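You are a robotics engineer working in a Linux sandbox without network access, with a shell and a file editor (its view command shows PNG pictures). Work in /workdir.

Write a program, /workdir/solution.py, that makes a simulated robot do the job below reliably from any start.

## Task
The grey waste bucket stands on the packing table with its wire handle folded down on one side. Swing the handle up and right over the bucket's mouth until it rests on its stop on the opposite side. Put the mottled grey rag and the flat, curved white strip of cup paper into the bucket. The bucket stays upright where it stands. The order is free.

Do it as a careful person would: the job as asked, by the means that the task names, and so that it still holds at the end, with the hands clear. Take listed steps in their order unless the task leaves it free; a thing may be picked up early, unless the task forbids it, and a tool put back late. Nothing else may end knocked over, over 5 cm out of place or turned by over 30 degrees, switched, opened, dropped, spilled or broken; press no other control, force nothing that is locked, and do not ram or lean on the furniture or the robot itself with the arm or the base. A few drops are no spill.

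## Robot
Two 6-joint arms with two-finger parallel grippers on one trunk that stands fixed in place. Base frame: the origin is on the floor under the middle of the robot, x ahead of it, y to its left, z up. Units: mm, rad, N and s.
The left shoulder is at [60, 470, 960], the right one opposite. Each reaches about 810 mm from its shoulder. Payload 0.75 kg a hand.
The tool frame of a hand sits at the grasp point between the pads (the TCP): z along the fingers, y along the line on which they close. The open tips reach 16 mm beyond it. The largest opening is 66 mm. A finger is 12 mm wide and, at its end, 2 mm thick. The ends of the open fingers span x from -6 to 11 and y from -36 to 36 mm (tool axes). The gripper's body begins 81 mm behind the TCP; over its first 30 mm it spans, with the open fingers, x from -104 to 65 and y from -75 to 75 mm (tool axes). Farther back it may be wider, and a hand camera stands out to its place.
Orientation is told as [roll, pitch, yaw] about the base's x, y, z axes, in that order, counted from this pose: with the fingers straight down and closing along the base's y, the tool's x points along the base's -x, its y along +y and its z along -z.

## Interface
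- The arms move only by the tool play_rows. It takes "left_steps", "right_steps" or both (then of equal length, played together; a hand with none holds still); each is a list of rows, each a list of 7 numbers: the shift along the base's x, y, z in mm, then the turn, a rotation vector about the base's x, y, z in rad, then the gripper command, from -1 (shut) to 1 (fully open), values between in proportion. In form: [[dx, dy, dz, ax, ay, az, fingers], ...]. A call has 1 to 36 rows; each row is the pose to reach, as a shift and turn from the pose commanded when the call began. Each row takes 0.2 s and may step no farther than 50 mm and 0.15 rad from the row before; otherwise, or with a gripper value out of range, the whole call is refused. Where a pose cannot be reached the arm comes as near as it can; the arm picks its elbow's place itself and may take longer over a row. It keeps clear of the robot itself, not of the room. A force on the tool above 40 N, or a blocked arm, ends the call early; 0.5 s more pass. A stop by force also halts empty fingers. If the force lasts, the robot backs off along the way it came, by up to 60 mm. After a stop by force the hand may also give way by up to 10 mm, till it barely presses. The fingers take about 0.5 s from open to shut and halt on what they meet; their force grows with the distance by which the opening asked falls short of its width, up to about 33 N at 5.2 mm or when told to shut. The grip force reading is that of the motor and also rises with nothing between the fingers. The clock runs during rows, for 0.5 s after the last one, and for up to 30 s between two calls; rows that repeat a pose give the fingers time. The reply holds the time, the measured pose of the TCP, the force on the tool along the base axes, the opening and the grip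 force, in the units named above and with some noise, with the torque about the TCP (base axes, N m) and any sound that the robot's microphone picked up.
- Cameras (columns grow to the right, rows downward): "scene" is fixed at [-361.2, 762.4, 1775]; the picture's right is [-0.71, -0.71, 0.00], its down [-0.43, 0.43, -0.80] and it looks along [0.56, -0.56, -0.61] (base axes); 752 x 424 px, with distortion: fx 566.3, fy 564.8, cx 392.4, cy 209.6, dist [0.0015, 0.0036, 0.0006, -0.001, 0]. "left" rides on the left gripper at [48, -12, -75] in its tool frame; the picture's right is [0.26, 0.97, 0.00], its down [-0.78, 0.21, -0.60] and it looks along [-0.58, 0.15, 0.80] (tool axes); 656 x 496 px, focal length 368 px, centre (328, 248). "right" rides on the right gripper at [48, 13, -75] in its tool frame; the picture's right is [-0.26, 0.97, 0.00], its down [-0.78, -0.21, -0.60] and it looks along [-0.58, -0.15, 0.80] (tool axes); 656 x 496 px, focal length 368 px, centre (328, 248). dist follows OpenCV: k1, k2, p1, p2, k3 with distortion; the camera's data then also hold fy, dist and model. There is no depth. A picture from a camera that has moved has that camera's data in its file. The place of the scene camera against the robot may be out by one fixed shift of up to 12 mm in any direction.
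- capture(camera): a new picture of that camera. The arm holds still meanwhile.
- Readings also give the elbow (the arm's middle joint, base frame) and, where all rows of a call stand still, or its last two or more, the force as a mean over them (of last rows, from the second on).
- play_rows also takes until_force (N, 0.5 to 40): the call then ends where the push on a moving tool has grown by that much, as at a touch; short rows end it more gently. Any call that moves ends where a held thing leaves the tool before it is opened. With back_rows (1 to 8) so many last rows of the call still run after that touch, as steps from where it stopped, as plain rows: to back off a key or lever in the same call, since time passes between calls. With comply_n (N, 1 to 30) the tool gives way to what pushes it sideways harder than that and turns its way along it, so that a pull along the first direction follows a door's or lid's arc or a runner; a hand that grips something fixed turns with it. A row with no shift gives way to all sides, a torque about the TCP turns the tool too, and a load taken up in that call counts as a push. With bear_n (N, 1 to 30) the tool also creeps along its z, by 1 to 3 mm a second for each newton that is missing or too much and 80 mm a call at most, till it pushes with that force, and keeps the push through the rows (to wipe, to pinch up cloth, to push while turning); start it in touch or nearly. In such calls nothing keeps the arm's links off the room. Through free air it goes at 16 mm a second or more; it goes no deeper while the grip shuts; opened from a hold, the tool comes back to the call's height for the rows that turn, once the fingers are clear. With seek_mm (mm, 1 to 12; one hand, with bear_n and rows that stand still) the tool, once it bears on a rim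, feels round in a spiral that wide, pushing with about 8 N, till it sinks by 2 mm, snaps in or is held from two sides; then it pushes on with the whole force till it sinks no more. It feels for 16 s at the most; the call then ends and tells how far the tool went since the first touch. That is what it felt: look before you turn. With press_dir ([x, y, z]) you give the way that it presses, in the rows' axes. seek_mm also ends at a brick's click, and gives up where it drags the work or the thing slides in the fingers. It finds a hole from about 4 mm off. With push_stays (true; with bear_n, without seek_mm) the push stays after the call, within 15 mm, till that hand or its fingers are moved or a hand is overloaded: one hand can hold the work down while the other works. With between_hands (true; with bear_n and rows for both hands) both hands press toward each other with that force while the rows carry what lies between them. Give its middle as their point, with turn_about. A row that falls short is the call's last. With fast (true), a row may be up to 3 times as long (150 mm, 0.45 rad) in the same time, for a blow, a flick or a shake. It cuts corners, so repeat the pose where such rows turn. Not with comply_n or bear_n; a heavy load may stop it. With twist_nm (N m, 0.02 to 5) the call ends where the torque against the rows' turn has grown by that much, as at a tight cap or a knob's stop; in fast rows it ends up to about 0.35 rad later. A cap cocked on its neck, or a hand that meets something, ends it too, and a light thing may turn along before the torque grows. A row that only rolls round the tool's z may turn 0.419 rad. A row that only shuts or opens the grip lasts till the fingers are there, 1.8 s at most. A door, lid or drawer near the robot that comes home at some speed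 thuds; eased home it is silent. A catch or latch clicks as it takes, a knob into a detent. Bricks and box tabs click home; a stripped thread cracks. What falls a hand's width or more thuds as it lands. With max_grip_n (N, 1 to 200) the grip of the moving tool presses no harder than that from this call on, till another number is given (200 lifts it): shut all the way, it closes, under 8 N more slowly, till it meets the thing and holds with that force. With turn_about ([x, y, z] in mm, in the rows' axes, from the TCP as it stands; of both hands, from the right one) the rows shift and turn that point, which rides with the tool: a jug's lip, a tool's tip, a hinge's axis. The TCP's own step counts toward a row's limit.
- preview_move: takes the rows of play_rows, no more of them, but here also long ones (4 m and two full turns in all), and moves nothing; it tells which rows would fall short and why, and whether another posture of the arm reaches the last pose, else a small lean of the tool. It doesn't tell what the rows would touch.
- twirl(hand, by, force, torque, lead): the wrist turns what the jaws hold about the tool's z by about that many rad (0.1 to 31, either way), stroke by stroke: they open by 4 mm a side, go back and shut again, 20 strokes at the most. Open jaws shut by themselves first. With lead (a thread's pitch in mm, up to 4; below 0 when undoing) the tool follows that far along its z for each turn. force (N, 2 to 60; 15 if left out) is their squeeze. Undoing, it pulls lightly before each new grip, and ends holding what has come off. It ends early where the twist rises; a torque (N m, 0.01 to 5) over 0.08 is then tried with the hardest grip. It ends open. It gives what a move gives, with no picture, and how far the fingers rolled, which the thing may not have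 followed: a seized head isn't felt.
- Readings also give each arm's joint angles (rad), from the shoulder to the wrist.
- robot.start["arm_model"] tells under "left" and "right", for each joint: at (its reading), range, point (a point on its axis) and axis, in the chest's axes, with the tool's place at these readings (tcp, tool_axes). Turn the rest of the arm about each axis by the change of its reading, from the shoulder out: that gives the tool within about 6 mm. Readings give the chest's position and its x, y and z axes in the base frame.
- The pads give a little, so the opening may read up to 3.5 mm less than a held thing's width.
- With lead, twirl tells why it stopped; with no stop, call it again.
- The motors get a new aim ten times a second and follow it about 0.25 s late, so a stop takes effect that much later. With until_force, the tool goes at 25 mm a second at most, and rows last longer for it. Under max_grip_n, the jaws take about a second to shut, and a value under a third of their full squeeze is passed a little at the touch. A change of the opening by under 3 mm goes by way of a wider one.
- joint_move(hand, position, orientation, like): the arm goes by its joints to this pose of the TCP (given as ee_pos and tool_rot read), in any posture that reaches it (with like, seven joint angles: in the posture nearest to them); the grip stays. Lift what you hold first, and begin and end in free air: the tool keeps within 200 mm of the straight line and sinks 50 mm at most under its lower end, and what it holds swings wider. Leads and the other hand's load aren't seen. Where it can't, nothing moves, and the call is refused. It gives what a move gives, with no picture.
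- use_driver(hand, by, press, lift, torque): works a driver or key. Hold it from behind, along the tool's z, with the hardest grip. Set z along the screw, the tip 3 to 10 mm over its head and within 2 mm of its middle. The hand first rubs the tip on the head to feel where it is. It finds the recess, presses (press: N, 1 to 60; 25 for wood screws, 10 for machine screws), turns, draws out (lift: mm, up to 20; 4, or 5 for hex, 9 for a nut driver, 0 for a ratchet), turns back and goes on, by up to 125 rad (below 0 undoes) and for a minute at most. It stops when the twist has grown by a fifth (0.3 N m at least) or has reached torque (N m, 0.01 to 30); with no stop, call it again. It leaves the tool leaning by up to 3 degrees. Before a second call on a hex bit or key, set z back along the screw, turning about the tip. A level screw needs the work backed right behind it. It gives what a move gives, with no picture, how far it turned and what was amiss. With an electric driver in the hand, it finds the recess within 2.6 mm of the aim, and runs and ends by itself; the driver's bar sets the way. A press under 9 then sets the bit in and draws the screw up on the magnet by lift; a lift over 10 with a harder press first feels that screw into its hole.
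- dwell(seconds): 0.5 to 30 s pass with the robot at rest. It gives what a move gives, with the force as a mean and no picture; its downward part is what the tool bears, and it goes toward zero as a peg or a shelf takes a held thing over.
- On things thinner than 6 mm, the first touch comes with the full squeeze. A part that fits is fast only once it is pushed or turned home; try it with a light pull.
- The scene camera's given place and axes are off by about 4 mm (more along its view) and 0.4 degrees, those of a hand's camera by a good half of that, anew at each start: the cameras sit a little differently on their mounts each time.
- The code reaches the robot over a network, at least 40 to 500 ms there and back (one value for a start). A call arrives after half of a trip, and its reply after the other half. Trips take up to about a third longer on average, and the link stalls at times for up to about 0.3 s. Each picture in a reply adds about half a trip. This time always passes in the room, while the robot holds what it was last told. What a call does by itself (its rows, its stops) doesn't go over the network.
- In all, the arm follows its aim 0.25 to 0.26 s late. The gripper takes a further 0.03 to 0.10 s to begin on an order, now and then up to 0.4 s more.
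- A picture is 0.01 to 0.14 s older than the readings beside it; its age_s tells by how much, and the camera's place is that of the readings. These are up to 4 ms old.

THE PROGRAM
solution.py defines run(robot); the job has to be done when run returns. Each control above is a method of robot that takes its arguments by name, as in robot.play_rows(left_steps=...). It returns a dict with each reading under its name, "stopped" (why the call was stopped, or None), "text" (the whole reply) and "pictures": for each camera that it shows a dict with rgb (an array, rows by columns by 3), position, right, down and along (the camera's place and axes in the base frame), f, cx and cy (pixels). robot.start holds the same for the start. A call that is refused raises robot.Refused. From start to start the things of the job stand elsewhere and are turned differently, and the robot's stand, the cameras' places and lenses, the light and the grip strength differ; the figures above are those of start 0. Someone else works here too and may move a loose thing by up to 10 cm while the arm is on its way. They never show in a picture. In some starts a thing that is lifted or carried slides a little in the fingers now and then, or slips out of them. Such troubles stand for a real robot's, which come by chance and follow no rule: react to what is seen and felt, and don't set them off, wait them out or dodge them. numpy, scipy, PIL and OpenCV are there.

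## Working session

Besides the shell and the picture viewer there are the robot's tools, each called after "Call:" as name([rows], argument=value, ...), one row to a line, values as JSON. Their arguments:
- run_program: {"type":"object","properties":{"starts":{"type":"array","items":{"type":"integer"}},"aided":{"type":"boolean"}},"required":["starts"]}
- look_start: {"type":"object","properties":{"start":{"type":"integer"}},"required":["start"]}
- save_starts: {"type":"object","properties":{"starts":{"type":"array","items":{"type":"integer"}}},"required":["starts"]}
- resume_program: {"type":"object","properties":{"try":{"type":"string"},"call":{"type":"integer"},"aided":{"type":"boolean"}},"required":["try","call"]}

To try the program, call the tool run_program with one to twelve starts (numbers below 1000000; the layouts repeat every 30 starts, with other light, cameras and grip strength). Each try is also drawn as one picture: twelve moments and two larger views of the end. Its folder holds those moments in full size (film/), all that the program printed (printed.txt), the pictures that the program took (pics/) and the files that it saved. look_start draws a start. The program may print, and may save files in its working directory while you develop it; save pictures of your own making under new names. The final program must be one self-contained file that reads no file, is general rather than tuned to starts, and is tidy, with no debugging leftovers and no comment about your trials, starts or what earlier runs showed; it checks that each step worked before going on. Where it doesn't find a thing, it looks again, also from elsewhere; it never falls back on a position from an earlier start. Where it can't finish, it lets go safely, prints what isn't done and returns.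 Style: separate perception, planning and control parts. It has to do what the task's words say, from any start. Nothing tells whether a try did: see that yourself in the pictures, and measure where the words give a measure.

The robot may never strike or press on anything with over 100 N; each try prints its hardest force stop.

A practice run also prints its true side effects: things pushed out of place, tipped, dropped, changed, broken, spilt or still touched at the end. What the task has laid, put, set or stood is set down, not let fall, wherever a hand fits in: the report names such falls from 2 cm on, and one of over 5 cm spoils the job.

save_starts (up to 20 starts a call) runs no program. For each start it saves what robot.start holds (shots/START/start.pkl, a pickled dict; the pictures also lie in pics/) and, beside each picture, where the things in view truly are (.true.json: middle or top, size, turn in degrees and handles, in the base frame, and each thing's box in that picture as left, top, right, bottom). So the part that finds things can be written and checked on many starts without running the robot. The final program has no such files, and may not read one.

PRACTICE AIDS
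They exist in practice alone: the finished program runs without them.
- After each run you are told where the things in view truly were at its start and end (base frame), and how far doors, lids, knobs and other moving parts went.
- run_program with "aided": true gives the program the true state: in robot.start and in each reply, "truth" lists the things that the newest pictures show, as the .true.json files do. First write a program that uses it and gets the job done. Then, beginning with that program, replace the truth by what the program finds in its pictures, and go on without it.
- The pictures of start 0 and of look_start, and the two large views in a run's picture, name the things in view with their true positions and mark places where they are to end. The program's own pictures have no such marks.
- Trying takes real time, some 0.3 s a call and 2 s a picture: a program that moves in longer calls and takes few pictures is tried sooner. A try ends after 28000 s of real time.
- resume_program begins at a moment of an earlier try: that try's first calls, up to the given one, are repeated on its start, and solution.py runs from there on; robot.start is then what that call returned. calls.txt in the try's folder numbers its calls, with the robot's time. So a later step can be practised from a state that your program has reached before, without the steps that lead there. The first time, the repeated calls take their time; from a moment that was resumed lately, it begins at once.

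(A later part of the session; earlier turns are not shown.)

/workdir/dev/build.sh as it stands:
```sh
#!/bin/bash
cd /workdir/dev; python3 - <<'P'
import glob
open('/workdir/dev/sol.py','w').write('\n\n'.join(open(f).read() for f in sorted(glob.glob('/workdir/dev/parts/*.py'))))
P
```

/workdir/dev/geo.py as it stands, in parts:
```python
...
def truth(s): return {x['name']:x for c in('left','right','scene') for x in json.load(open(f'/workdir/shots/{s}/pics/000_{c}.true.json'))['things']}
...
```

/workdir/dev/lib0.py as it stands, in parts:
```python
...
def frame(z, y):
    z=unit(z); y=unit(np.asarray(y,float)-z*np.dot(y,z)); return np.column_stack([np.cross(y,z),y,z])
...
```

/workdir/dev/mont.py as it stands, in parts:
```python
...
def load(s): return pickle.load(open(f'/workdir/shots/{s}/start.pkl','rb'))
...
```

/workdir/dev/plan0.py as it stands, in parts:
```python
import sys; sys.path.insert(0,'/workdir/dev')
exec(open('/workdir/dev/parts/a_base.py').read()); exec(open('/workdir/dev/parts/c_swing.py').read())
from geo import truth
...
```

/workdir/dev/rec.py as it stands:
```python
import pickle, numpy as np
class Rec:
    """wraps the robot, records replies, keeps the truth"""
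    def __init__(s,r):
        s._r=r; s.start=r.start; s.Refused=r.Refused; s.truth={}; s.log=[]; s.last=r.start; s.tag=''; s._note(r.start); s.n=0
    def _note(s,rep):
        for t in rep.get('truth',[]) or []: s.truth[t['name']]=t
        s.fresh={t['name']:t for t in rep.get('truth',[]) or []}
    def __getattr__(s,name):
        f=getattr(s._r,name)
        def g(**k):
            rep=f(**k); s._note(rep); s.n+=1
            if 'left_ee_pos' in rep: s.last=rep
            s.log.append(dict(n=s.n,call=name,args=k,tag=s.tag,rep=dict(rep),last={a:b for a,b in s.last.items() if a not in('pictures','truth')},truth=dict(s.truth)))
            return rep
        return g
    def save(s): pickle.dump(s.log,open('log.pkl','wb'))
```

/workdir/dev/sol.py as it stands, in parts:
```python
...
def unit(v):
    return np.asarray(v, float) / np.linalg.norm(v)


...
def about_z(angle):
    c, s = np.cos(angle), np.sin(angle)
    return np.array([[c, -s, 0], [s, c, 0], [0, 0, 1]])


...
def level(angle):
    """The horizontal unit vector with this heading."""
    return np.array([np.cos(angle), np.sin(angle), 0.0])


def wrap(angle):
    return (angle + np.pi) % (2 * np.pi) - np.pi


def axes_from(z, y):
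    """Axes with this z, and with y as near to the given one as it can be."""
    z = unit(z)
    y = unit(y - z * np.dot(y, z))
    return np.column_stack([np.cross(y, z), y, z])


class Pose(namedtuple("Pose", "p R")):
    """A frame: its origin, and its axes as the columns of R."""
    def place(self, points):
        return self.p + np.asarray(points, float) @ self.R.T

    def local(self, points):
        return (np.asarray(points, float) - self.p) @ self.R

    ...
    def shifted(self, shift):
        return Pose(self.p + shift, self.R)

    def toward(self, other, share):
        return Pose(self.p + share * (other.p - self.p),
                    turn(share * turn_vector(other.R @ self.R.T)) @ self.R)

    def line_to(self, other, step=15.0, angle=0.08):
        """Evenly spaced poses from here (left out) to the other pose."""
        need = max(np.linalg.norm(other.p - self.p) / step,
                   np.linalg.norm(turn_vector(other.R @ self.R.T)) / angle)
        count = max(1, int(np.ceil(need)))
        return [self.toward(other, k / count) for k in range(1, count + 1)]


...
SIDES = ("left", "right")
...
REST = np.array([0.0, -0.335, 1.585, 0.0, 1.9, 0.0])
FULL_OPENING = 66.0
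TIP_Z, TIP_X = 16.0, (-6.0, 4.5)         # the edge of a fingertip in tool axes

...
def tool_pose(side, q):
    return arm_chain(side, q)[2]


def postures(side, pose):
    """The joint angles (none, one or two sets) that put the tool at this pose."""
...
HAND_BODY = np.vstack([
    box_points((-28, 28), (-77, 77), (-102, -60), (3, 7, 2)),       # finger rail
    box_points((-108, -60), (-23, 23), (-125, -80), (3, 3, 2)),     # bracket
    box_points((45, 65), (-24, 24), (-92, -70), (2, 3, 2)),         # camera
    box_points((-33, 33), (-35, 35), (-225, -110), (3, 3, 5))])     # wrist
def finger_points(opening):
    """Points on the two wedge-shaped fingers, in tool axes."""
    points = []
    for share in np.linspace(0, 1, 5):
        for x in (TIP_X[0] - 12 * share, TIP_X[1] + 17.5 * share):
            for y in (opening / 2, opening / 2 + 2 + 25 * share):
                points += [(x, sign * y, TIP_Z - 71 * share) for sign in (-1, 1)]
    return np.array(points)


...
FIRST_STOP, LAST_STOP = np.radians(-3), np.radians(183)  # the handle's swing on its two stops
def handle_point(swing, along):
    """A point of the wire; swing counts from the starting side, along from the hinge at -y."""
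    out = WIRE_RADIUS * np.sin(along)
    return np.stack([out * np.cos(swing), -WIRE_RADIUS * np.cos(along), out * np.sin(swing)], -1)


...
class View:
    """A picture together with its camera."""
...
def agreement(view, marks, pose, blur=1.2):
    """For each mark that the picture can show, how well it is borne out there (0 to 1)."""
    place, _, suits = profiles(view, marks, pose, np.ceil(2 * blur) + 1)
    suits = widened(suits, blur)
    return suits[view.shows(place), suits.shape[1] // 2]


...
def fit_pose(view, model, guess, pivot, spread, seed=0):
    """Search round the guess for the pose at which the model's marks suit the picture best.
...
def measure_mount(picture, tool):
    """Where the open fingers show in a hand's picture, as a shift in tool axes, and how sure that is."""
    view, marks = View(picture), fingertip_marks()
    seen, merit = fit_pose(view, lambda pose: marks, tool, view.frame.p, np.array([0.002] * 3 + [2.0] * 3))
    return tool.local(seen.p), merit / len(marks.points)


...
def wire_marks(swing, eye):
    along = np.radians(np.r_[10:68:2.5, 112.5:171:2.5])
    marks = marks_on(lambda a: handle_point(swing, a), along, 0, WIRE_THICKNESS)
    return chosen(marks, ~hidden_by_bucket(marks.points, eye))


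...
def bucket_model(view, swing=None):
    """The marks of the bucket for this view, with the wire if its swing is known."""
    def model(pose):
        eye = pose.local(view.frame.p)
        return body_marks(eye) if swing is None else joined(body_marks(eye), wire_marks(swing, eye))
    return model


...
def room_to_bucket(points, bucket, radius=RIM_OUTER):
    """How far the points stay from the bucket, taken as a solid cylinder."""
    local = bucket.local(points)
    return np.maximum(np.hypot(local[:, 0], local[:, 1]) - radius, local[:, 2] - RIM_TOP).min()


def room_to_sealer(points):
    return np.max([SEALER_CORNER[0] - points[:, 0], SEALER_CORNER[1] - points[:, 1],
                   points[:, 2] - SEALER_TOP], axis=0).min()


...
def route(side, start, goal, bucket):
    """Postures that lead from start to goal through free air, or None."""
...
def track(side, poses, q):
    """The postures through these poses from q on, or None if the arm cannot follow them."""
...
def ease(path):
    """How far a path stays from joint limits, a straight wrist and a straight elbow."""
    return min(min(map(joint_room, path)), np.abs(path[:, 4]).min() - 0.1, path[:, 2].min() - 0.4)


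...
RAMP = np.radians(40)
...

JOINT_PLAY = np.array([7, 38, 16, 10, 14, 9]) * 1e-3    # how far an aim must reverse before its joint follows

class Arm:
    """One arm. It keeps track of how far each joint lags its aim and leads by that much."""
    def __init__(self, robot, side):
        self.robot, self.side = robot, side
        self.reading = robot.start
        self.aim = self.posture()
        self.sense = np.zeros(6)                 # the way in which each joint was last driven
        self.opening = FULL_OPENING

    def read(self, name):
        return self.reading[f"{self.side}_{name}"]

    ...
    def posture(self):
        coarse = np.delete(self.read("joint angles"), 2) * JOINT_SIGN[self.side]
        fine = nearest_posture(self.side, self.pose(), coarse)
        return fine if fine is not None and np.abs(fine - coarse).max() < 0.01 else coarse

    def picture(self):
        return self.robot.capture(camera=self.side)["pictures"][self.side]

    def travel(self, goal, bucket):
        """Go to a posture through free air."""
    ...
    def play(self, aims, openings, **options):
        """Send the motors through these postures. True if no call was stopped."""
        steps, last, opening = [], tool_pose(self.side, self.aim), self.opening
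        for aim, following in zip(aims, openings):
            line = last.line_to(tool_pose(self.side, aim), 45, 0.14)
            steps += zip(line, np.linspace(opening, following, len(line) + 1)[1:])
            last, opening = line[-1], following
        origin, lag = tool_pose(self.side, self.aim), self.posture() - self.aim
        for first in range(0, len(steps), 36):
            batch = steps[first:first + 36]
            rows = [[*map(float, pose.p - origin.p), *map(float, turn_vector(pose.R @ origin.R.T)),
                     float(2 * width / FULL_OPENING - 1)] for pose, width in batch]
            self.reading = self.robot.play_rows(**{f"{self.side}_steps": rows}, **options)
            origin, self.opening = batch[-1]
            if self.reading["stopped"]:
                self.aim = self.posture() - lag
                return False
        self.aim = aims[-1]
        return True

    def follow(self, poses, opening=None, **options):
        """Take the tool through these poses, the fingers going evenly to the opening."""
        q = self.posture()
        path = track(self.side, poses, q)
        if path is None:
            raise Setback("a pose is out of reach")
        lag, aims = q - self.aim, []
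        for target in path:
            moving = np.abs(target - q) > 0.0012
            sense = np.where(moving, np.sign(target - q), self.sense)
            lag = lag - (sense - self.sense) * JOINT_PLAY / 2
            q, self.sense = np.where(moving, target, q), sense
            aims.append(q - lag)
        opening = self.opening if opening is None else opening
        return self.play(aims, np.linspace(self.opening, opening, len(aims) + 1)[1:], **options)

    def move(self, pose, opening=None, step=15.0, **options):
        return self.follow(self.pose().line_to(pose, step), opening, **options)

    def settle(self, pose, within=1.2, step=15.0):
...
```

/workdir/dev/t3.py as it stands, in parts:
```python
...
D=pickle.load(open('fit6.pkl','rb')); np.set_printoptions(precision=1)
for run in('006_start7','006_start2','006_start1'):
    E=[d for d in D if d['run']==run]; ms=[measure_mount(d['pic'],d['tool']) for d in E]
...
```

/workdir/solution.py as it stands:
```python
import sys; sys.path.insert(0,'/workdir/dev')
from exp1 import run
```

```bash
cd /workdir/dev; python3 - <<'EOF'
import pickle
for r in('006_start7','006_start1'):
  for l in pickle.load(open(f'/workdir/runs/{r}/log.pkl','rb')):
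    t=l['rep'].get('text','')
    ex=[x for x in t.split('\n') if x and not x.startswith(('time','left_','right_','chest'))]
    if ex and l['call']!='capture': print(r,l['n'],l['tag'],ex, [k for k in l['rep'] if not k.startswith(('left','right'))])
s=open('parts/a_base.py').read()
s=s.replace("TIP_Z, TIP_X = 16.0, (-6.0, 4.5) ","TIP_Z, TIP_X = 16.0, (-4.0, 9.0) ").replace("(TIP_X[0] - 12 * share, TIP_X[1] + 17.5 * share)","(TIP_X[0] - 12 * share, TIP_X[1] + 16 * share)")
open('parts/a_base.py','w').write(s)
s=open('parts/c_swing.py').read()
s=s[:s.index('RAMP = ')]+'''RAMP = np.radians(26)
LIFT_STATIONS = ((146, -34), (143, -26), (141, -18), (139.5, -9), (139, 2), (138.5, 13), (137.5, 22), (134, 29))
LAND_STATIONS = ((120, 43), (129, 36), (138, 29), (147, 24), (165, 26))      # radius and height of the fingertip
HOVER, CLOSE_BY = (190, 60), (170, -8)
CARRY_FROM, CARRY_TO = np.radians(24), np.radians(138)


class Scoop:
    """Tool poses, in the bucket's frame, that bring the lower fingertip under the wire."""

    def __init__(self, bearing, heading, lower, ramp):
        self.out = level(bearing)
        self.slant = abs(wrap(heading - bearing - np.pi))
        normal = np.cos(ramp) * Z - np.sin(ramp) * self.out
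        forward = level(heading) - Z * (level(heading) @ normal) / normal[2]
        self.axes = axes_from(forward, -lower * normal)
        self.tip = np.array([TIP_X[0], lower * FULL_OPENING / 2, TIP_Z])    # its innermost corner

    def spot(self, radius, height):
        return self.out * radius + Z * height

    def pose(self, radius, height):
        return Pose(self.spot(radius, height) - self.axes @ self.tip, self.axes)


class Swing:
    """One way of cranking the handle over: the tool points along the hinge line, its camera outermost."""

    def __init__(self, hinge, along, veer, ramp):
        self.hinge, self.along = hinge, along               # hinge: the sign of its y
        headings = -hinge * np.pi / 2 + np.array(veer)
        self.lift = Scoop(hinge * (np.pi / 2 - along[0]), headings[0], -hinge, RAMP)
        self.land = Scoop(hinge * (np.pi / 2 + along[1]), headings[1], hinge, ramp)
        self.upright = axes_from(np.cos(0.55) * level(headings.mean()) - np.sin(0.55) * Z, -hinge * X)

    def carry(self, swing):
        """The tool pose and the opening with the handle at this swing.

        The wire is let deep into the fork only as its weight comes off the pad.
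        """
        def by_angle(degrees, values):
            return np.interp(np.degrees(swing), degrees, values)

        along = by_angle((42, 138), self.along)
        wire = handle_point(swing, along if self.hinge < 0 else np.pi - along)
        end = self.lift if swing < np.pi / 2 else self.land
        axes = Pose(wire, self.upright).toward(Pose(wire, end.axes), by_angle((42, 90, 138), (1, 0, 1))).R
        opening = by_angle((45, 75, 110, 135), (FULL_OPENING, 34, 34, FULL_OPENING))
        inward = unit(axes[:, 1] * (wire @ axes[:, 1]) - wire)
        depth = by_angle((21, 34, 65, 120, 138), (8.5, 13, 30, 30, 26))
        across = -self.hinge * (opening / 2 - 2) * by_angle((70, 110), (1, -1))
        return Pose(wire + depth * inward - axes @ [TIP_X[0], across, TIP_Z], axes), opening

    def outline(self):
        return ([self.lift.pose(*s) for s in (HOVER, CLOSE_BY, LIFT_STATIONS[0], LIFT_STATIONS[4], LIFT_STATIONS[-1])]
                + [self.carry(s)[0] for s in np.radians(np.arange(42, 139, 12))]
                + [self.land.pose(*s) for s in (LAND_STATIONS[1], LAND_STATIONS[-1], HOVER)])


def plan_swings(bucket):
    """Feasible (side, swing, first posture) choices, the best first."""
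    found = []
    veers = [v for v in itertools.product(np.radians(np.arange(-32, 33, 8)), repeat=2) if abs(v[0] - v[1]) < 0.5]
    alongs = np.radians([(40, 40), (52, 40), (40, 52), (52, 52)])
    for hinge, along, veer, ramp in itertools.product((-1, 1), alongs, veers, (RAMP, 1.5 * RAMP)):
        swing = Swing(hinge, along, veer, ramp)
        if swing.lift.slant > np.radians(61) or swing.land.slant > np.radians(69):
            continue
        poses = [bucket @ pose for pose in swing.outline()]
        body = np.vstack([pose.place(HAND_BODY) for pose in poses])
        room = room_to_bucket(body, bucket)
        if room < 14 or room_to_sealer(body) < 0:
            continue
        for side in SIDES:
            for q in postures(side, poses[0]):
                path = track(side, poses, q)
                if path is not None:
                    merit = (min(ease(path), 0.3) + 0.005 * min(room, 26) - 0.12 * swing.lift.slant
                             - 0.04 * swing.land.slant - 0.05 * abs(veer[0] - veer[1]) + 0.15 * along.sum())
                    found.append((merit, side, swing, q))
    return [choice[1:] for choice in sorted(found, key=lambda choice: -choice[0])]
'''
open('parts/c_swing.py','w').write(s)
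s=open('parts/b_see.py').read()
s+='''

def handle_swing(view, bucket):
    """The handle's swing that suits the picture best, and how well."""
    eye = bucket.local(view.frame.p)

    def support(swing):
        return agreement(view, wire_marks(swing, eye), bucket, 3.0).sum()

    swing = max(np.radians(np.arange(-4, 185, 1.0)), key=support)
    return swing, support(swing)
'''
open('parts/b_see.py','w').write(s)
s=open('parts/d_arm.py').read()
s=s.replace("[7, 38, 16, 10, 14, 9]","[6, 38, 16, 5, 7, 5]")
s=s.replace('''    def follow(self, poses, opening=None, **options):
        """Take the tool through these poses, the fingers going evenly to the opening."""''','''    def follow(self, poses, openings=None, **options):
        """Take the tool through these poses, with these openings of the fingers."""''')
s=s.replace('''        opening = self.opening if opening is None else opening
        return self.play(aims, np.linspace(self.opening, opening, len(aims) + 1)[1:], **options)

    def move(self, pose, opening=None, step=15.0, **options):
        return self.follow(self.pose().line_to(pose, step), opening, **options)
''','''        return self.play(aims, [self.opening] * len(aims) if openings is None else openings, **options)

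    def move(self, pose, step=15.0, **options):
        return self.follow(self.pose().line_to(pose, step), **options)

    def creep(self, point, goal, step=4.0, **options):
        """Bring a point of the tool to the goal by a pure shift, which spares the wrist any reversal."""
        pose = self.pose()
        return self.move(pose.shifted(goal - pose.place(point)), step, **options)
''')
open('parts/d_arm.py','w').write(s)
EOF
./build.sh; cat > plan2.py <<'EOF'
from sol import *
from geo import truth
import time
for s in range(30):
    b=truth(s)['waste bucket']; B=Pose(np.array([*b['centre'][:2],995.]),about_z(np.radians(b['yaw'])-np.pi/2)); t=time.time(); P=plan_swings(B)
    if not P: print(s,'NONE'); continue
    side,sw,q=P[0]; ps=[B@p for p in sw.outline()]; body=np.vstack([p.place(HAND_BODY) for p in ps])
    print(s,b['yaw'],len(P),side,sw.hinge,np.degrees([*sw.along,sw.lift.slant,sw.land.slant]).round(),'out' if sw.lift.axes[0,0]>0 else 'in',round(ease(track(side,ps,q)),2),round(room_to_bucket(body,B)),round(body[:,2].min()),len(route(side,REST,q,B)),round(time.time()-t,1))
EOF
python3 plan2.py
```

```text
006_start7 3 hover ["right joints allow a turn about the tool's z of: [3.142, -2.793]"] ['stopped', 'text', 'time', 'chest position', 'chest axes', 'truth', 'pictures']
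006_start7 4 hover ["right joints allow a turn about the tool's z of: [3.142, -2.793]"] ['stopped', 'text', 'time', 'chest position', 'chest axes', 'truth', 'pictures']
006_start7 6 pre ["right joints allow a turn about the tool's z of: [3.142, -2.793]"] ['stopped', 'text', 'time', 'chest position', 'chest axes', 'truth', 'pictures']
006_start7 7 pre ["right joints allow a turn about the tool's z of: [3.142, -2.793]"] ['stopped', 'text', 'time', 'chest position', 'chest axes', 'truth', 'pictures']
006_start7 8 pre ["right joints allow a turn about the tool's z of: [3.142, -2.793]"] ['stopped', 'text', 'time', 'chest position', 'chest axes', 'truth', 'pictures']
006_start7 9 pre ["right joints allow a turn about the tool's z of: [3.142, -2.793]"] ['stopped', 'text', 'time', 'chest position', 'chest axes', 'truth', 'pictures']
006_start7 10 pre ["right joints allow a turn about the tool's z of: [3.142, -2.793]"] ['stopped', 'text', 'time', 'chest position', 'chest axes', 'truth', 'pictures']
006_start7 12 near ["right joints allow a turn about the tool's z of: [3.142, -2.793]"] ['stopped', 'text', 'time', 'chest position', 'chest axes', 'truth', 'pictures']
006_start7 13 near ["right joints allow a turn about the tool's z of: [3.142, -2.793]"] ['stopped', 'text', 'time', 'chest position', 'chest axes', 'truth', 'pictures']
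006_start7 14 near ["right joints allow a turn about the tool's z of: [3.142, -2.793]"] ['stopped', 'text', 'time', 'chest position', 'chest axes', 'truth', 'pictures']
006_start7 15 near ["right joints allow a turn about the tool's z of: [3.142, -2.793]"] ['stopped', 'text', 'time', 'chest position', 'chest axes', 'truth', 'pictures']
006_start7 16 near ["right joints allow a turn about the tool's z of: [3.142, -2.793]"] ['stopped', 'text', 'time', 'chest position', 'chest axes', 'truth', 'pictures']
006_start7 18 under ["right joints allow a turn about the tool's z of: [3.142, -2.793]"] ['stopped', 'text', 'time', 'chest position', 'chest axes', 'truth', 'pictures']
006_start7 19 under ["right joints allow a turn about the tool's z of: [3.142, -2.793]"] ['stopped', 'text', 'time', 'chest position', 'chest axes', 'truth', 'pictures']
006_start7 21 up0 ["right joints allow a turn about the tool's z of: [3.142, -2.967]"] ['stopped', 'text', 'time', 'chest position', 'chest axes', 'truth', 'pictures']
006_start7 22 up0 ["right joints allow a turn about the tool's z of: [3.142, -2.967]"] ['stopped', 'text', 'time', 'chest position', 'chest axes', 'truth', 'pictures']
006_start7 23 up0 ["right joints allow a turn about the tool's z of: [3.142, -2.967]"] ['stopped', 'text', 'time', 'chest position', 'chest axes', 'truth', 'pictures']
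006_start7 24 up0 ["right joints allow a turn about the tool's z of: [3.142, -2.967]"] ['stopped', 'text', 'time', 'chest position', 'chest axes', 'truth', 'pictures']
006_start7 25 up0 ["right joints allow a turn about the tool's z of: [3.142, -2.967]"] ['stopped', 'text', 'time', 'chest position', 'chest axes', 'truth', 'pictures']
006_start7 27 up1 ["right joints allow a turn about the tool's z of: [2.967, -2.967]"] ['stopped', 'text', 'time', 'chest position', 'chest axes', 'truth', 'pictures']
006_start7 28 up1 ["right joints allow a turn about the tool's z of: [2.967, -2.967]"] ['stopped', 'text', 'time', 'chest position', 'chest axes', 'truth', 'pictures']
006_start7 29 up1 ["right joints allow a turn about the tool's z of: [2.967, -2.967]"] ['stopped', 'text', 'time', 'chest position', 'chest axes', 'truth', 'pictures']
006_start7 30 up1 ["right joints allow a turn about the tool's z of: [2.967, -2.967]"] ['stopped', 'text', 'time', 'chest position', 'chest axes', 'truth', 'pictures']
006_start7 31 up1 ["right joints allow a turn about the tool's z of: [2.967, -2.967]"] ['stopped', 'text', 'time', 'chest position', 'chest axes', 'truth', 'pictures']
006_start7 33 up2 ["right joints allow a turn about the tool's z of: [2.967, -2.967]"] ['stopped', 'text', 'time', 'chest position', 'chest axes', 'truth', 'pictures']
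006_start7 34 up2 ["right joints allow a turn about the tool's z of: [2.967, -2.967]"] ['stopped', 'text', 'time', 'chest position', 'chest axes', 'truth', 'pictures']
006_start7 35 up2 ["right joints allow a turn about the tool's z of: [2.967, -2.967]"] ['stopped', 'text', 'time', 'chest position', 'chest axes', 'truth', 'pictures']
006_start7 36 up2 ["right joints allow a turn about the tool's z of: [2.967, -2.967]"] ['stopped', 'text', 'time', 'chest position', 'chest axes', 'truth', 'pictures']
006_start7 37 up2 ["right joints allow a turn about the tool's z of: [2.967, -2.967]"] ['stopped', 'text', 'time', 'chest position', 'chest axes', 'truth', 'pictures']
006_start7 39 in ["right joints allow a turn about the tool's z of: [3.142, -2.967]"] ['stopped', 'text', 'time', 'chest position', 'chest axes', 'truth', 'pictures']
006_start7 41 fork0 ["right joints allow a turn about the tool's z of: [3.665, -2.269]"] ['stopped', 'text', 'time', 'chest position', 'chest axes', 'truth', 'pictures']
006_start7 43 fork0.3 ["right joints allow a turn about the tool's z of: [4.014, -1.92]"] ['stopped', 'text', 'time', 'chest position', 'chest axes', 'truth', 'pictures']
006_start7 45 fork0.5 ["right joints allow a turn about the tool's z of: [4.538, -1.396]"] ['stopped', 'text', 'time', 'chest position', 'chest axes', 'truth', 'pictures']
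006_start7 47 fork0.7 ["right joints allow a turn about the tool's z of: [5.411, -0.524]"] ['stopped', 'text', 'time', 'chest position', 'chest axes', 'truth', 'pictures']
006_start7 49 fork1.0 ["right joints allow a turn about the tool's z of: [5.411, -0.698]"] ['stopped', 'text', 'time', 'chest position', 'chest axes', 'truth', 'pictures']
006_start7 51 open ["right joints allow a turn about the tool's z of: [5.411, -0.524]"] ['stopped', 'text', 'time', 'chest position', 'chest axes', 'truth', 'pictures']
006_start7 52 open ["right joints allow a turn about the tool's z of: [5.411, -0.524]"] ['stopped', 'text', 'time', 'chest position', 'chest axes', 'truth', 'pictures']
006_start7 53 open ["right joints allow a turn about the tool's z of: [5.411, -0.524]"] ['stopped', 'text', 'time', 'chest position', 'chest axes', 'truth', 'pictures']
006_start7 54 open ["right joints allow a turn about the tool's z of: [5.411, -0.524]"] ['stopped', 'text', 'time', 'chest position', 'chest axes', 'truth', 'pictures']
006_start7 55 open ["right joints allow a turn about the tool's z of: [5.411, -0.524]"] ['stopped', 'text', 'time', 'chest position', 'chest axes', 'truth', 'pictures']
006_start7 57 dn2 ["right joints allow a turn about the tool's z of: [5.585, -0.524]"] ['stopped', 'text', 'time', 'chest position', 'chest axes', 'truth', 'pictures']
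006_start7 58 dn2 ["right joints allow a turn about the tool's z of: [5.585, -0.524]"] ['stopped', 'text', 'time', 'chest position', 'chest axes', 'truth', 'pictures']
006_start7 59 dn2 ["right joints allow a turn about the tool's z of: [5.585, -0.524]"] ['stopped', 'text', 'time', 'chest position', 'chest axes', 'truth', 'pictures']
006_start7 60 dn2 ["right joints allow a turn about the tool's z of: [5.585, -0.524]"] ['stopped', 'text', 'time', 'chest position', 'chest axes', 'truth', 'pictures']
006_start7 61 dn2 ["right joints allow a turn about the tool's z of: [5.585, -0.524]"] ['stopped', 'text', 'time', 'chest position', 'chest axes', 'truth', 'pictures']
006_start7 63 dn1 ["right joints allow a turn about the tool's z of: [5.76, -0.349]"] ['stopped', 'text', 'time', 'chest position', 'chest axes', 'truth', 'pictures']
006_start7 64 dn1 ["right joints allow a turn about the tool's z of: [5.76, -0.349]"] ['stopped', 'text', 'time', 'chest position', 'chest axes', 'truth', 'pictures']
006_start7 65 dn1 ["right joints allow a turn about the tool's z of: [5.76, -0.349]"] ['stopped', 'text', 'time', 'chest position', 'chest axes', 'truth', 'pictures']
006_start7 66 dn1 ["right joints allow a turn about the tool's z of: [5.76, -0.349]"] ['stopped', 'text', 'time', 'chest position', 'chest axes', 'truth', 'pictures']
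006_start7 67 dn1 ["right joints allow a turn about the tool's z of: [5.76, -0.349]"] ['stopped', 'text', 'time', 'chest position', 'chest axes', 'truth', 'pictures']
006_start7 69 dn0 ["right joints allow a turn about the tool's z of: [5.585, -0.524]"] ['stopped', 'text', 'time', 'chest position', 'chest axes', 'truth', 'pictures']
006_start7 70 dn0 ["right joints allow a turn about the tool's z of: [5.585, -0.524]"] ['stopped', 'text', 'time', 'chest position', 'chest axes', 'truth', 'pictures']
006_start7 71 dn0 ["right joints allow a turn about the tool's z of: [5.585, -0.524]"] ['stopped', 'text', 'time', 'chest position', 'chest axes', 'truth', 'pictures']
006_start7 72 dn0 ["right joints allow a turn about the tool's z of: [5.585, -0.524]"] ['stopped', 'text', 'time', 'chest position', 'chest axes', 'truth', 'pictures']
006_start7 73 dn0 ["right joints allow a turn about the tool's z of: [5.585, -0.524]"] ['stopped', 'text', 'time', 'chest position', 'chest axes', 'truth', 'pictures']
006_start7 75 out ["right joints allow a turn about the tool's z of: [5.236, -0.698]"] ['stopped', 'text', 'time', 'chest position', 'chest axes', 'truth', 'pictures']
006_start7 76 out ["right joints allow a turn about the tool's z of: [5.236, -0.698]"] ['stopped', 'text', 'time', 'chest position', 'chest axes', 'truth', 'pictures']
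006_start7 77 out ["right joints allow a turn about the tool's z of: [5.236, -0.698]"] ['stopped', 'text', 'time', 'chest position', 'chest axes', 'truth', 'pictures']
006_start1 3 hover ["left joints allow a turn about the tool's z of: [3.316, -2.618]"] ['stopped', 'text', 'time', 'chest position', 'chest axes', 'truth', 'pictures']
006_start1 4 hover ["left joints allow a turn about the tool's z of: [3.316, -2.618]"] ['stopped', 'text', 'time', 'chest position', 'chest axes', 'truth', 'pictures']
006_start1 5 hover ["left joints allow a turn about the tool's z of: [3.316, -2.618]"] ['stopped', 'text', 'time', 'chest position', 'chest axes', 'truth', 'pictures']
006_start1 6 hover ["left joints allow a turn about the tool's z of: [3.316, -2.618]"] ['stopped', 'text', 'time', 'chest position', 'chest axes', 'truth', 'pictures']
006_start1 7 hover ["left joints allow a turn about the tool's z of: [3.316, -2.618]"] ['stopped', 'text', 'time', 'chest position', 'chest axes', 'truth', 'pictures']
006_start1 9 pre ["left joints allow a turn about the tool's z of: [3.491, -2.443]"] ['stopped', 'text', 'time', 'chest position', 'chest axes', 'truth', 'pictures']
006_start1 10 pre ["left joints allow a turn about the tool's z of: [3.491, -2.443]"] ['stopped', 'text', 'time', 'chest position', 'chest axes', 'truth', 'pictures']
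006_start1 12 near ["left joints allow a turn about the tool's z of: [3.491, -2.443]"] ['stopped', 'text', 'time', 'chest position', 'chest axes', 'truth', 'pictures']
006_start1 13 near ["left joints allow a turn about the tool's z of: [3.491, -2.443]"] ['stopped', 'text', 'time', 'chest position', 'chest axes', 'truth', 'pictures']
006_start1 14 near ["left joints allow a turn about the tool's z of: [3.491, -2.443]"] ['stopped', 'text', 'time', 'chest position', 'chest axes', 'truth', 'pictures']
006_start1 15 near ["left joints allow a turn about the tool's z of: [3.491, -2.443]"] ['stopped', 'text', 'time', 'chest position', 'chest axes', 'truth', 'pictures']
006_start1 16 near ["left joints allow a turn about the tool's z of: [3.491, -2.443]"] ['stopped', 'text', 'time', 'chest position', 'chest axes', 'truth', 'pictures']
006_start1 18 under ["left joints allow a turn about the tool's z of: [3.491, -2.618]"] ['stopped', 'text', 'time', 'chest position', 'chest axes', 'truth', 'pictures']
006_start1 19 under ["left joints allow a turn about the tool's z of: [3.491, -2.618]"] ['stopped', 'text', 'time', 'chest position', 'chest axes', 'truth', 'pictures']
006_start1 20 under ["left joints allow a turn about the tool's z of: [3.491, -2.618]"] ['stopped', 'text', 'time', 'chest position', 'chest axes', 'truth', 'pictures']
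006_start1 21 under ["left joints allow a turn about the tool's z of: [3.491, -2.618]"] ['stopped', 'text', 'time', 'chest position', 'chest axes', 'truth', 'pictures']
006_start1 22 under ["left joints allow a turn about the tool's z of: [3.491, -2.618]"] ['stopped', 'text', 'time', 'chest position', 'chest axes', 'truth', 'pictures']
006_start1 24 up0 ["left joints allow a turn about the tool's z of: [3.316, -2.618]"] ['stopped', 'text', 'time', 'chest position', 'chest axes', 'truth', 'pictures']
006_start1 25 up0 ["left joints allow a turn about the tool's z of: [3.316, -2.618]"] ['stopped', 'text', 'time', 'chest position', 'chest axes', 'truth', 'pictures']
006_start1 26 up0 ["left joints allow a turn about the tool's z of: [3.316, -2.618]"] ['stopped', 'text', 'time', 'chest position', 'chest axes', 'truth', 'pictures']
006_start1 27 up0 ["left joints allow a turn about the tool's z of: [3.316, -2.618]"] ['stopped', 'text', 'time', 'chest position', 'chest axes', 'truth', 'pictures']
006_start1 28 up0 ["left joints allow a turn about the tool's z of: [3.316, -2.618]"] ['stopped', 'text', 'time', 'chest position', 'chest axes', 'truth', 'pictures']
006_start1 30 up1 ["left joints allow a turn about the tool's z of: [3.316, -2.618]"] ['stopped', 'text', 'time', 'chest position', 'chest axes', 'truth', 'pictures']
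006_start1 31 up1 ["left joints allow a turn about the tool's z of: [3.316, -2.618]"] ['stopped', 'text', 'time', 'chest position', 'chest axes', 'truth', 'pictures']
006_start1 32 up1 ["left joints allow a turn about the tool's z of: [3.316, -2.618]"] ['stopped', 'text', 'time', 'chest position', 'chest axes', 'truth', 'pictures']
006_start1 33 up1 ["left joints allow a turn about the tool's z of: [3.316, -2.618]"] ['stopped', 'text', 'time', 'chest position', 'chest axes', 'truth', 'pictures']
006_start1 34 up1 ["left joints allow a turn about the tool's z of: [3.316, -2.618]"] ['stopped', 'text', 'time', 'chest position', 'chest axes', 'truth', 'pictures']
006_start1 36 up2 ["left joints allow a turn about the tool's z of: [3.316, -2.618]"] ['stopped', 'text', 'time', 'chest position', 'chest axes', 'truth', 'pictures']
006_start1 37 up2 ["left joints allow a turn about the tool's z of: [3.316, -2.618]"] ['stopped', 'text', 'time', 'chest position', 'chest axes', 'truth', 'pictures']
006_start1 38 up2 ["left joints allow a turn about the tool's z of: [3.316, -2.618]"] ['stopped', 'text', 'time', 'chest position', 'chest axes', 'truth', 'pictures']
006_start1 39 up2 ["left joints allow a turn about the tool's z of: [3.316, -2.618]"] ['stopped', 'text', 'time', 'chest position', 'chest axes', 'truth', 'pictures']
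006_start1 41 in ["left joints allow a turn about the tool's z of: [3.316, -2.618]"] ['stopped', 'text', 'time', 'chest position', 'chest axes', 'truth', 'pictures']
006_start1 43 fork0 ["left joints allow a turn about the tool's z of: [4.014, -1.92]"] ['stopped', 'text', 'time', 'chest position', 'chest axes', 'truth', 'pictures']
006_start1 45 fork0.3 ["left joints allow a turn about the tool's z of: [4.363, -1.571]"] ['stopped', 'text', 'time', 'chest position', 'chest axes', 'truth', 'pictures']
006_start1 47 fork0.5 ["left joints allow a turn about the tool's z of: [4.887, -1.222]"] ['stopped', 'text', 'time', 'chest position', 'chest axes', 'truth', 'pictures']
006_start1 49 fork0.7 ["left joints allow a turn about the tool's z of: [5.585, -0.349]"] ['stopped', 'text', 'time', 'chest position', 'chest axes', 'truth', 'pictures']
006_start1 51 fork1.0 ["left joints allow a turn about the tool's z of: [5.411, -0.524]"] ['stopped', 'text', 'time', 'chest position', 'chest axes', 'truth', 'pictures']
006_start1 53 open ["left joints allow a turn about the tool's z of: [5.585, -0.524]"] ['stopped', 'text', 'time', 'chest position', 'chest axes', 'truth', 'pictures']
006_start1 54 open ["left joints allow a turn about the tool's z of: [5.585, -0.524]"] ['stopped', 'text', 'time', 'chest position', 'chest axes', 'truth', 'pictures']
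006_start1 55 open ["left joints allow a turn about the tool's z of: [5.585, -0.524]"] ['stopped', 'text', 'time', 'chest position', 'chest axes', 'truth', 'pictures']
006_start1 56 open ["left joints allow a turn about the tool's z of: [5.585, -0.524]"] ['stopped', 'text', 'time', 'chest position', 'chest axes', 'truth', 'pictures']
006_start1 57 open ["left joints allow a turn about the tool's z of: [5.585, -0.524]"] ['stopped', 'text', 'time', 'chest position', 'chest axes', 'truth', 'pictures']
006_start1 59 dn2 ["left joints allow a turn about the tool's z of: [5.585, -0.349]"] ['stopped', 'text', 'time', 'chest position', 'chest axes', 'truth', 'pictures']
006_start1 60 dn2 ["left joints allow a turn about the tool's z of: [5.585, -0.349]"] ['stopped', 'text', 'time', 'chest position', 'chest axes', 'truth', 'pictures']
006_start1 61 dn2 ["left joints allow a turn about the tool's z of: [5.585, -0.349]"] ['stopped', 'text', 'time', 'chest position', 'chest axes', 'truth', 'pictures']
006_start1 62 dn2 ["left joints allow a turn about the tool's z of: [5.585, -0.349]"] ['stopped', 'text', 'time', 'chest position', 'chest axes', 'truth', 'pictures']
006_start1 63 dn2 ["left joints allow a turn about the tool's z of: [5.585, -0.349]"] ['stopped', 'text', 'time', 'chest position', 'chest axes', 'truth', 'pictures']
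006_start1 65 dn1 ["left joints allow a turn about the tool's z of: [5.585, -0.349]", 'stops so far: 1, the hardest at 40 N', 'stopped in row 4 (left hand): the force on the tool passed its limit at 40 N (the readings are from after the stop); the commanded pose is now the measured one'] ['stopped', 'text', 'time', 'chest position', 'chest axes', 'stops so far', 'stopped in row 4 (left hand)', 'truth', 'pictures']
0 -25.0 258 left -1 [52. 52. 36. 60.] out 0.32 25 944 1 1.0
1 6.0 209 left -1 [40. 52. 40. 36.] out 0.33 34 942 1 1.1
2 -81.0 135 right 1 [52. 40. 20. 64.] out 0.35 18 950 1 1.0
3 -20.0 327 left -1 [52. 52. 36. 52.] out 0.41 37 944 1 1.1
4 67.0 213 right -1 [40. 40.  8. 56.] out 0.4 31 953 1 1.0
5 1.0 182 left -1 [40. 52. 48. 36.] out 0.37 29 938 1 1.0
6 -1.0 194 right -1 [52. 40. 20. 64.] out 0.39 18 950 1 0.9
7 82.0 234 right -1 [40. 52. 24. 52.] out 0.41 37 948 1 0.9
8 -4.0 132 right -1 [52. 40. 20. 64.] out 0.43 18 950 1 0.9
9 81.0 230 right -1 [40. 52. 24. 52.] out 0.37 37 948 1 0.9
10 -2.0 251 left -1 [40. 52. 32. 44.] out 0.36 39 945 1 1.0
11 83.0 178 right -1 [40. 52. 32. 52.] out 0.38 37 945 1 0.8
12 -77.0 141 left -1 [40. 52. 24. 52.] out 0.35 32 948 1 0.9
13 -24.0 344 left -1 [52. 52. 36. 52.] out 0.3 32 944 1 1.1
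14 0.0 170 left -1 [40. 52. 48. 44.] out 0.33 29 938 1 0.9
15 -2.0 254 left -1 [40. 52. 32. 44.] out 0.33 39 945 1 1.0
16 5.0 135 right -1 [52. 40. 28. 56.] out 0.32 26 947 1 0.8
17 -1.0 331 left -1 [52. 52. 44. 52.] out 0.32 32 940 1 1.0
18 -23.0 294 left -1 [52. 52. 28. 52.] out 0.29 37 947 1 1.0
19 74.0 208 right -1 [40. 52. 24. 60.] out 0.33 25 948 1 0.9
20 -77.0 205 left -1 [52. 52. 52. 52.] out 0.36 26 935 1 1.0
21 83.0 261 right -1 [52. 52. 36. 52.] out 0.33 37 944 1 0.9
22 80.0 250 right -1 [40. 52. 16. 52.] out 0.29 37 951 1 0.9
23 -2.0 170 left -1 [40. 52. 48. 36.] out 0.38 29 938 1 0.8
24 -6.0 245 left -1 [52. 52. 44. 52.] out 0.3 32 940 1 0.9
25 -1.0 248 left -1 [52. 52. 52. 52.] out 0.34 26 935 1 0.9
26 3.0 111 left -1 [40. 52. 48. 44.] out 0.35 29 938 1 0.7
27 -1.0 310 left -1 [52. 52. 44. 44.] out 0.31 32 940 1 0.9
28 72.0 227 right -1 [52. 40. 20. 56.] out 0.34 31 950 1 0.8
29 14.0 100 right -1 [40. 40. 24. 56.] out 0.33 26 948 1 0.7
```

```bash
cd /workdir/dev; python3 - <<'EOF'
s=open('parts/d_arm.py').read()
s=s.replace("origin, lag = tool_pose(self.side, self.aim), self.posture() - self.aim","origin = tool_pose(self.side, self.aim)").replace("self.aim = self.posture() - lag","self.aim = self.posture()")
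open('parts/d_arm.py','w').write(s)
EOF
./build.sh; cat > exp2.py <<'EOF'
from sol import *
from rec import Rec
import pickle
np.set_printoptions(precision=1,suppress=True,linewidth=170)
def run(robot):
    robot=Rec(robot); b=robot.truth['waste bucket']; B=Pose(np.array([*b['centre'][:2],995.]),about_z(np.radians(b['yaw'])-np.pi/2))
    side,sw,q=plan_swings(B)[0]; arm=Arm(robot,side); out=open('o.txt','w'); mounts=[]
    P=lambda *a: print(*a,file=out,flush=True)
    P(side,sw.hinge,np.degrees([*sw.along,sw.lift.slant,sw.land.slant]))
    def look(tag,B,swing,spread,sc,est=False):
        robot.tag=tag; pic=arm.picture(); T=arm.pose(); m,ok=measure_mount(pic,T)
        if ok>.5: mounts.append(m)
        m=np.median(mounts,0) if mounts else 0*X; v=View(pic,side); sh=T.R@m
        F,s=max((fit_pose(v,bucket_model(v,swing),B.shifted(sh),T.p,spread*np.r_[.04,.04,.04,6,6,6],k) for k in range(2)),key=lambda x:x[1])
        th=handle_swing(v,F) if est else (np.nan,0); F=F.shifted(-sh); t=F.local(T.place(sc.tip)); tr=robot.fresh; b=tr.get('waste bucket',{})
        P(tag,'fit %d'%s,'tip %.1f %.1f'%(np.hypot(*t[:2]),t[2]),'est %.0f/%.0f'%(np.degrees(th[0]),th[1]),'true',round(90-tr.get('waste bucket handle',{}).get('now',np.nan),1),b.get('centre'),b.get('tilt'),b.get('yaw'))
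        return F
    try:
        arm.travel(q,B); L=sw.lift; B=look('hover',B,FIRST_STOP,1,L,True)
        arm.move(B@L.pose(*CLOSE_BY),8); B=look('close',B,FIRST_STOP,.3,L)
        arm.move(B@L.pose(*LIFT_STATIONS[0]),6)
        for i,st in enumerate(LIFT_STATIONS[1:],1):
            arm.creep(L.tip,B.place(L.spot(*st))); F=look('up%d %s'%(i,st),B,FIRST_STOP if i<3 else None,.3,L,i>5)
            if i in(1,2,7): B=F
        for a,c in((24,36),(38,66),(70,110),(114,138)):
            poses,ops=zip(*[sw.carry(s) for s in np.radians(np.arange(a,c+1,2 if c<70 else 4))]); arm.follow([B@p for p in poses],ops)
            if c in(66,110): robot.tag='mid'; arm.picture(); P(c,90-robot.truth['waste bucket handle']['now'],robot.truth['waste bucket']['centre'])
            else: F=look('carry%d'%c,B,None,.3 if c<90 else 1,L if c<90 else sw.land,True)
        B=F; L=sw.land
        for i,st in enumerate(LAND_STATIONS):
            arm.creep(L.tip,B.place(L.spot(*st))); look('dn%s'%(st,),B,None,.3,L)
        arm.move(B@L.pose(*HOVER)); look('away',B,None,.3,L,True)
    finally:
        robot.save()
EOF
sed -i 's/exp1/exp2/' ../solution.py
```

```text
(no output)
```

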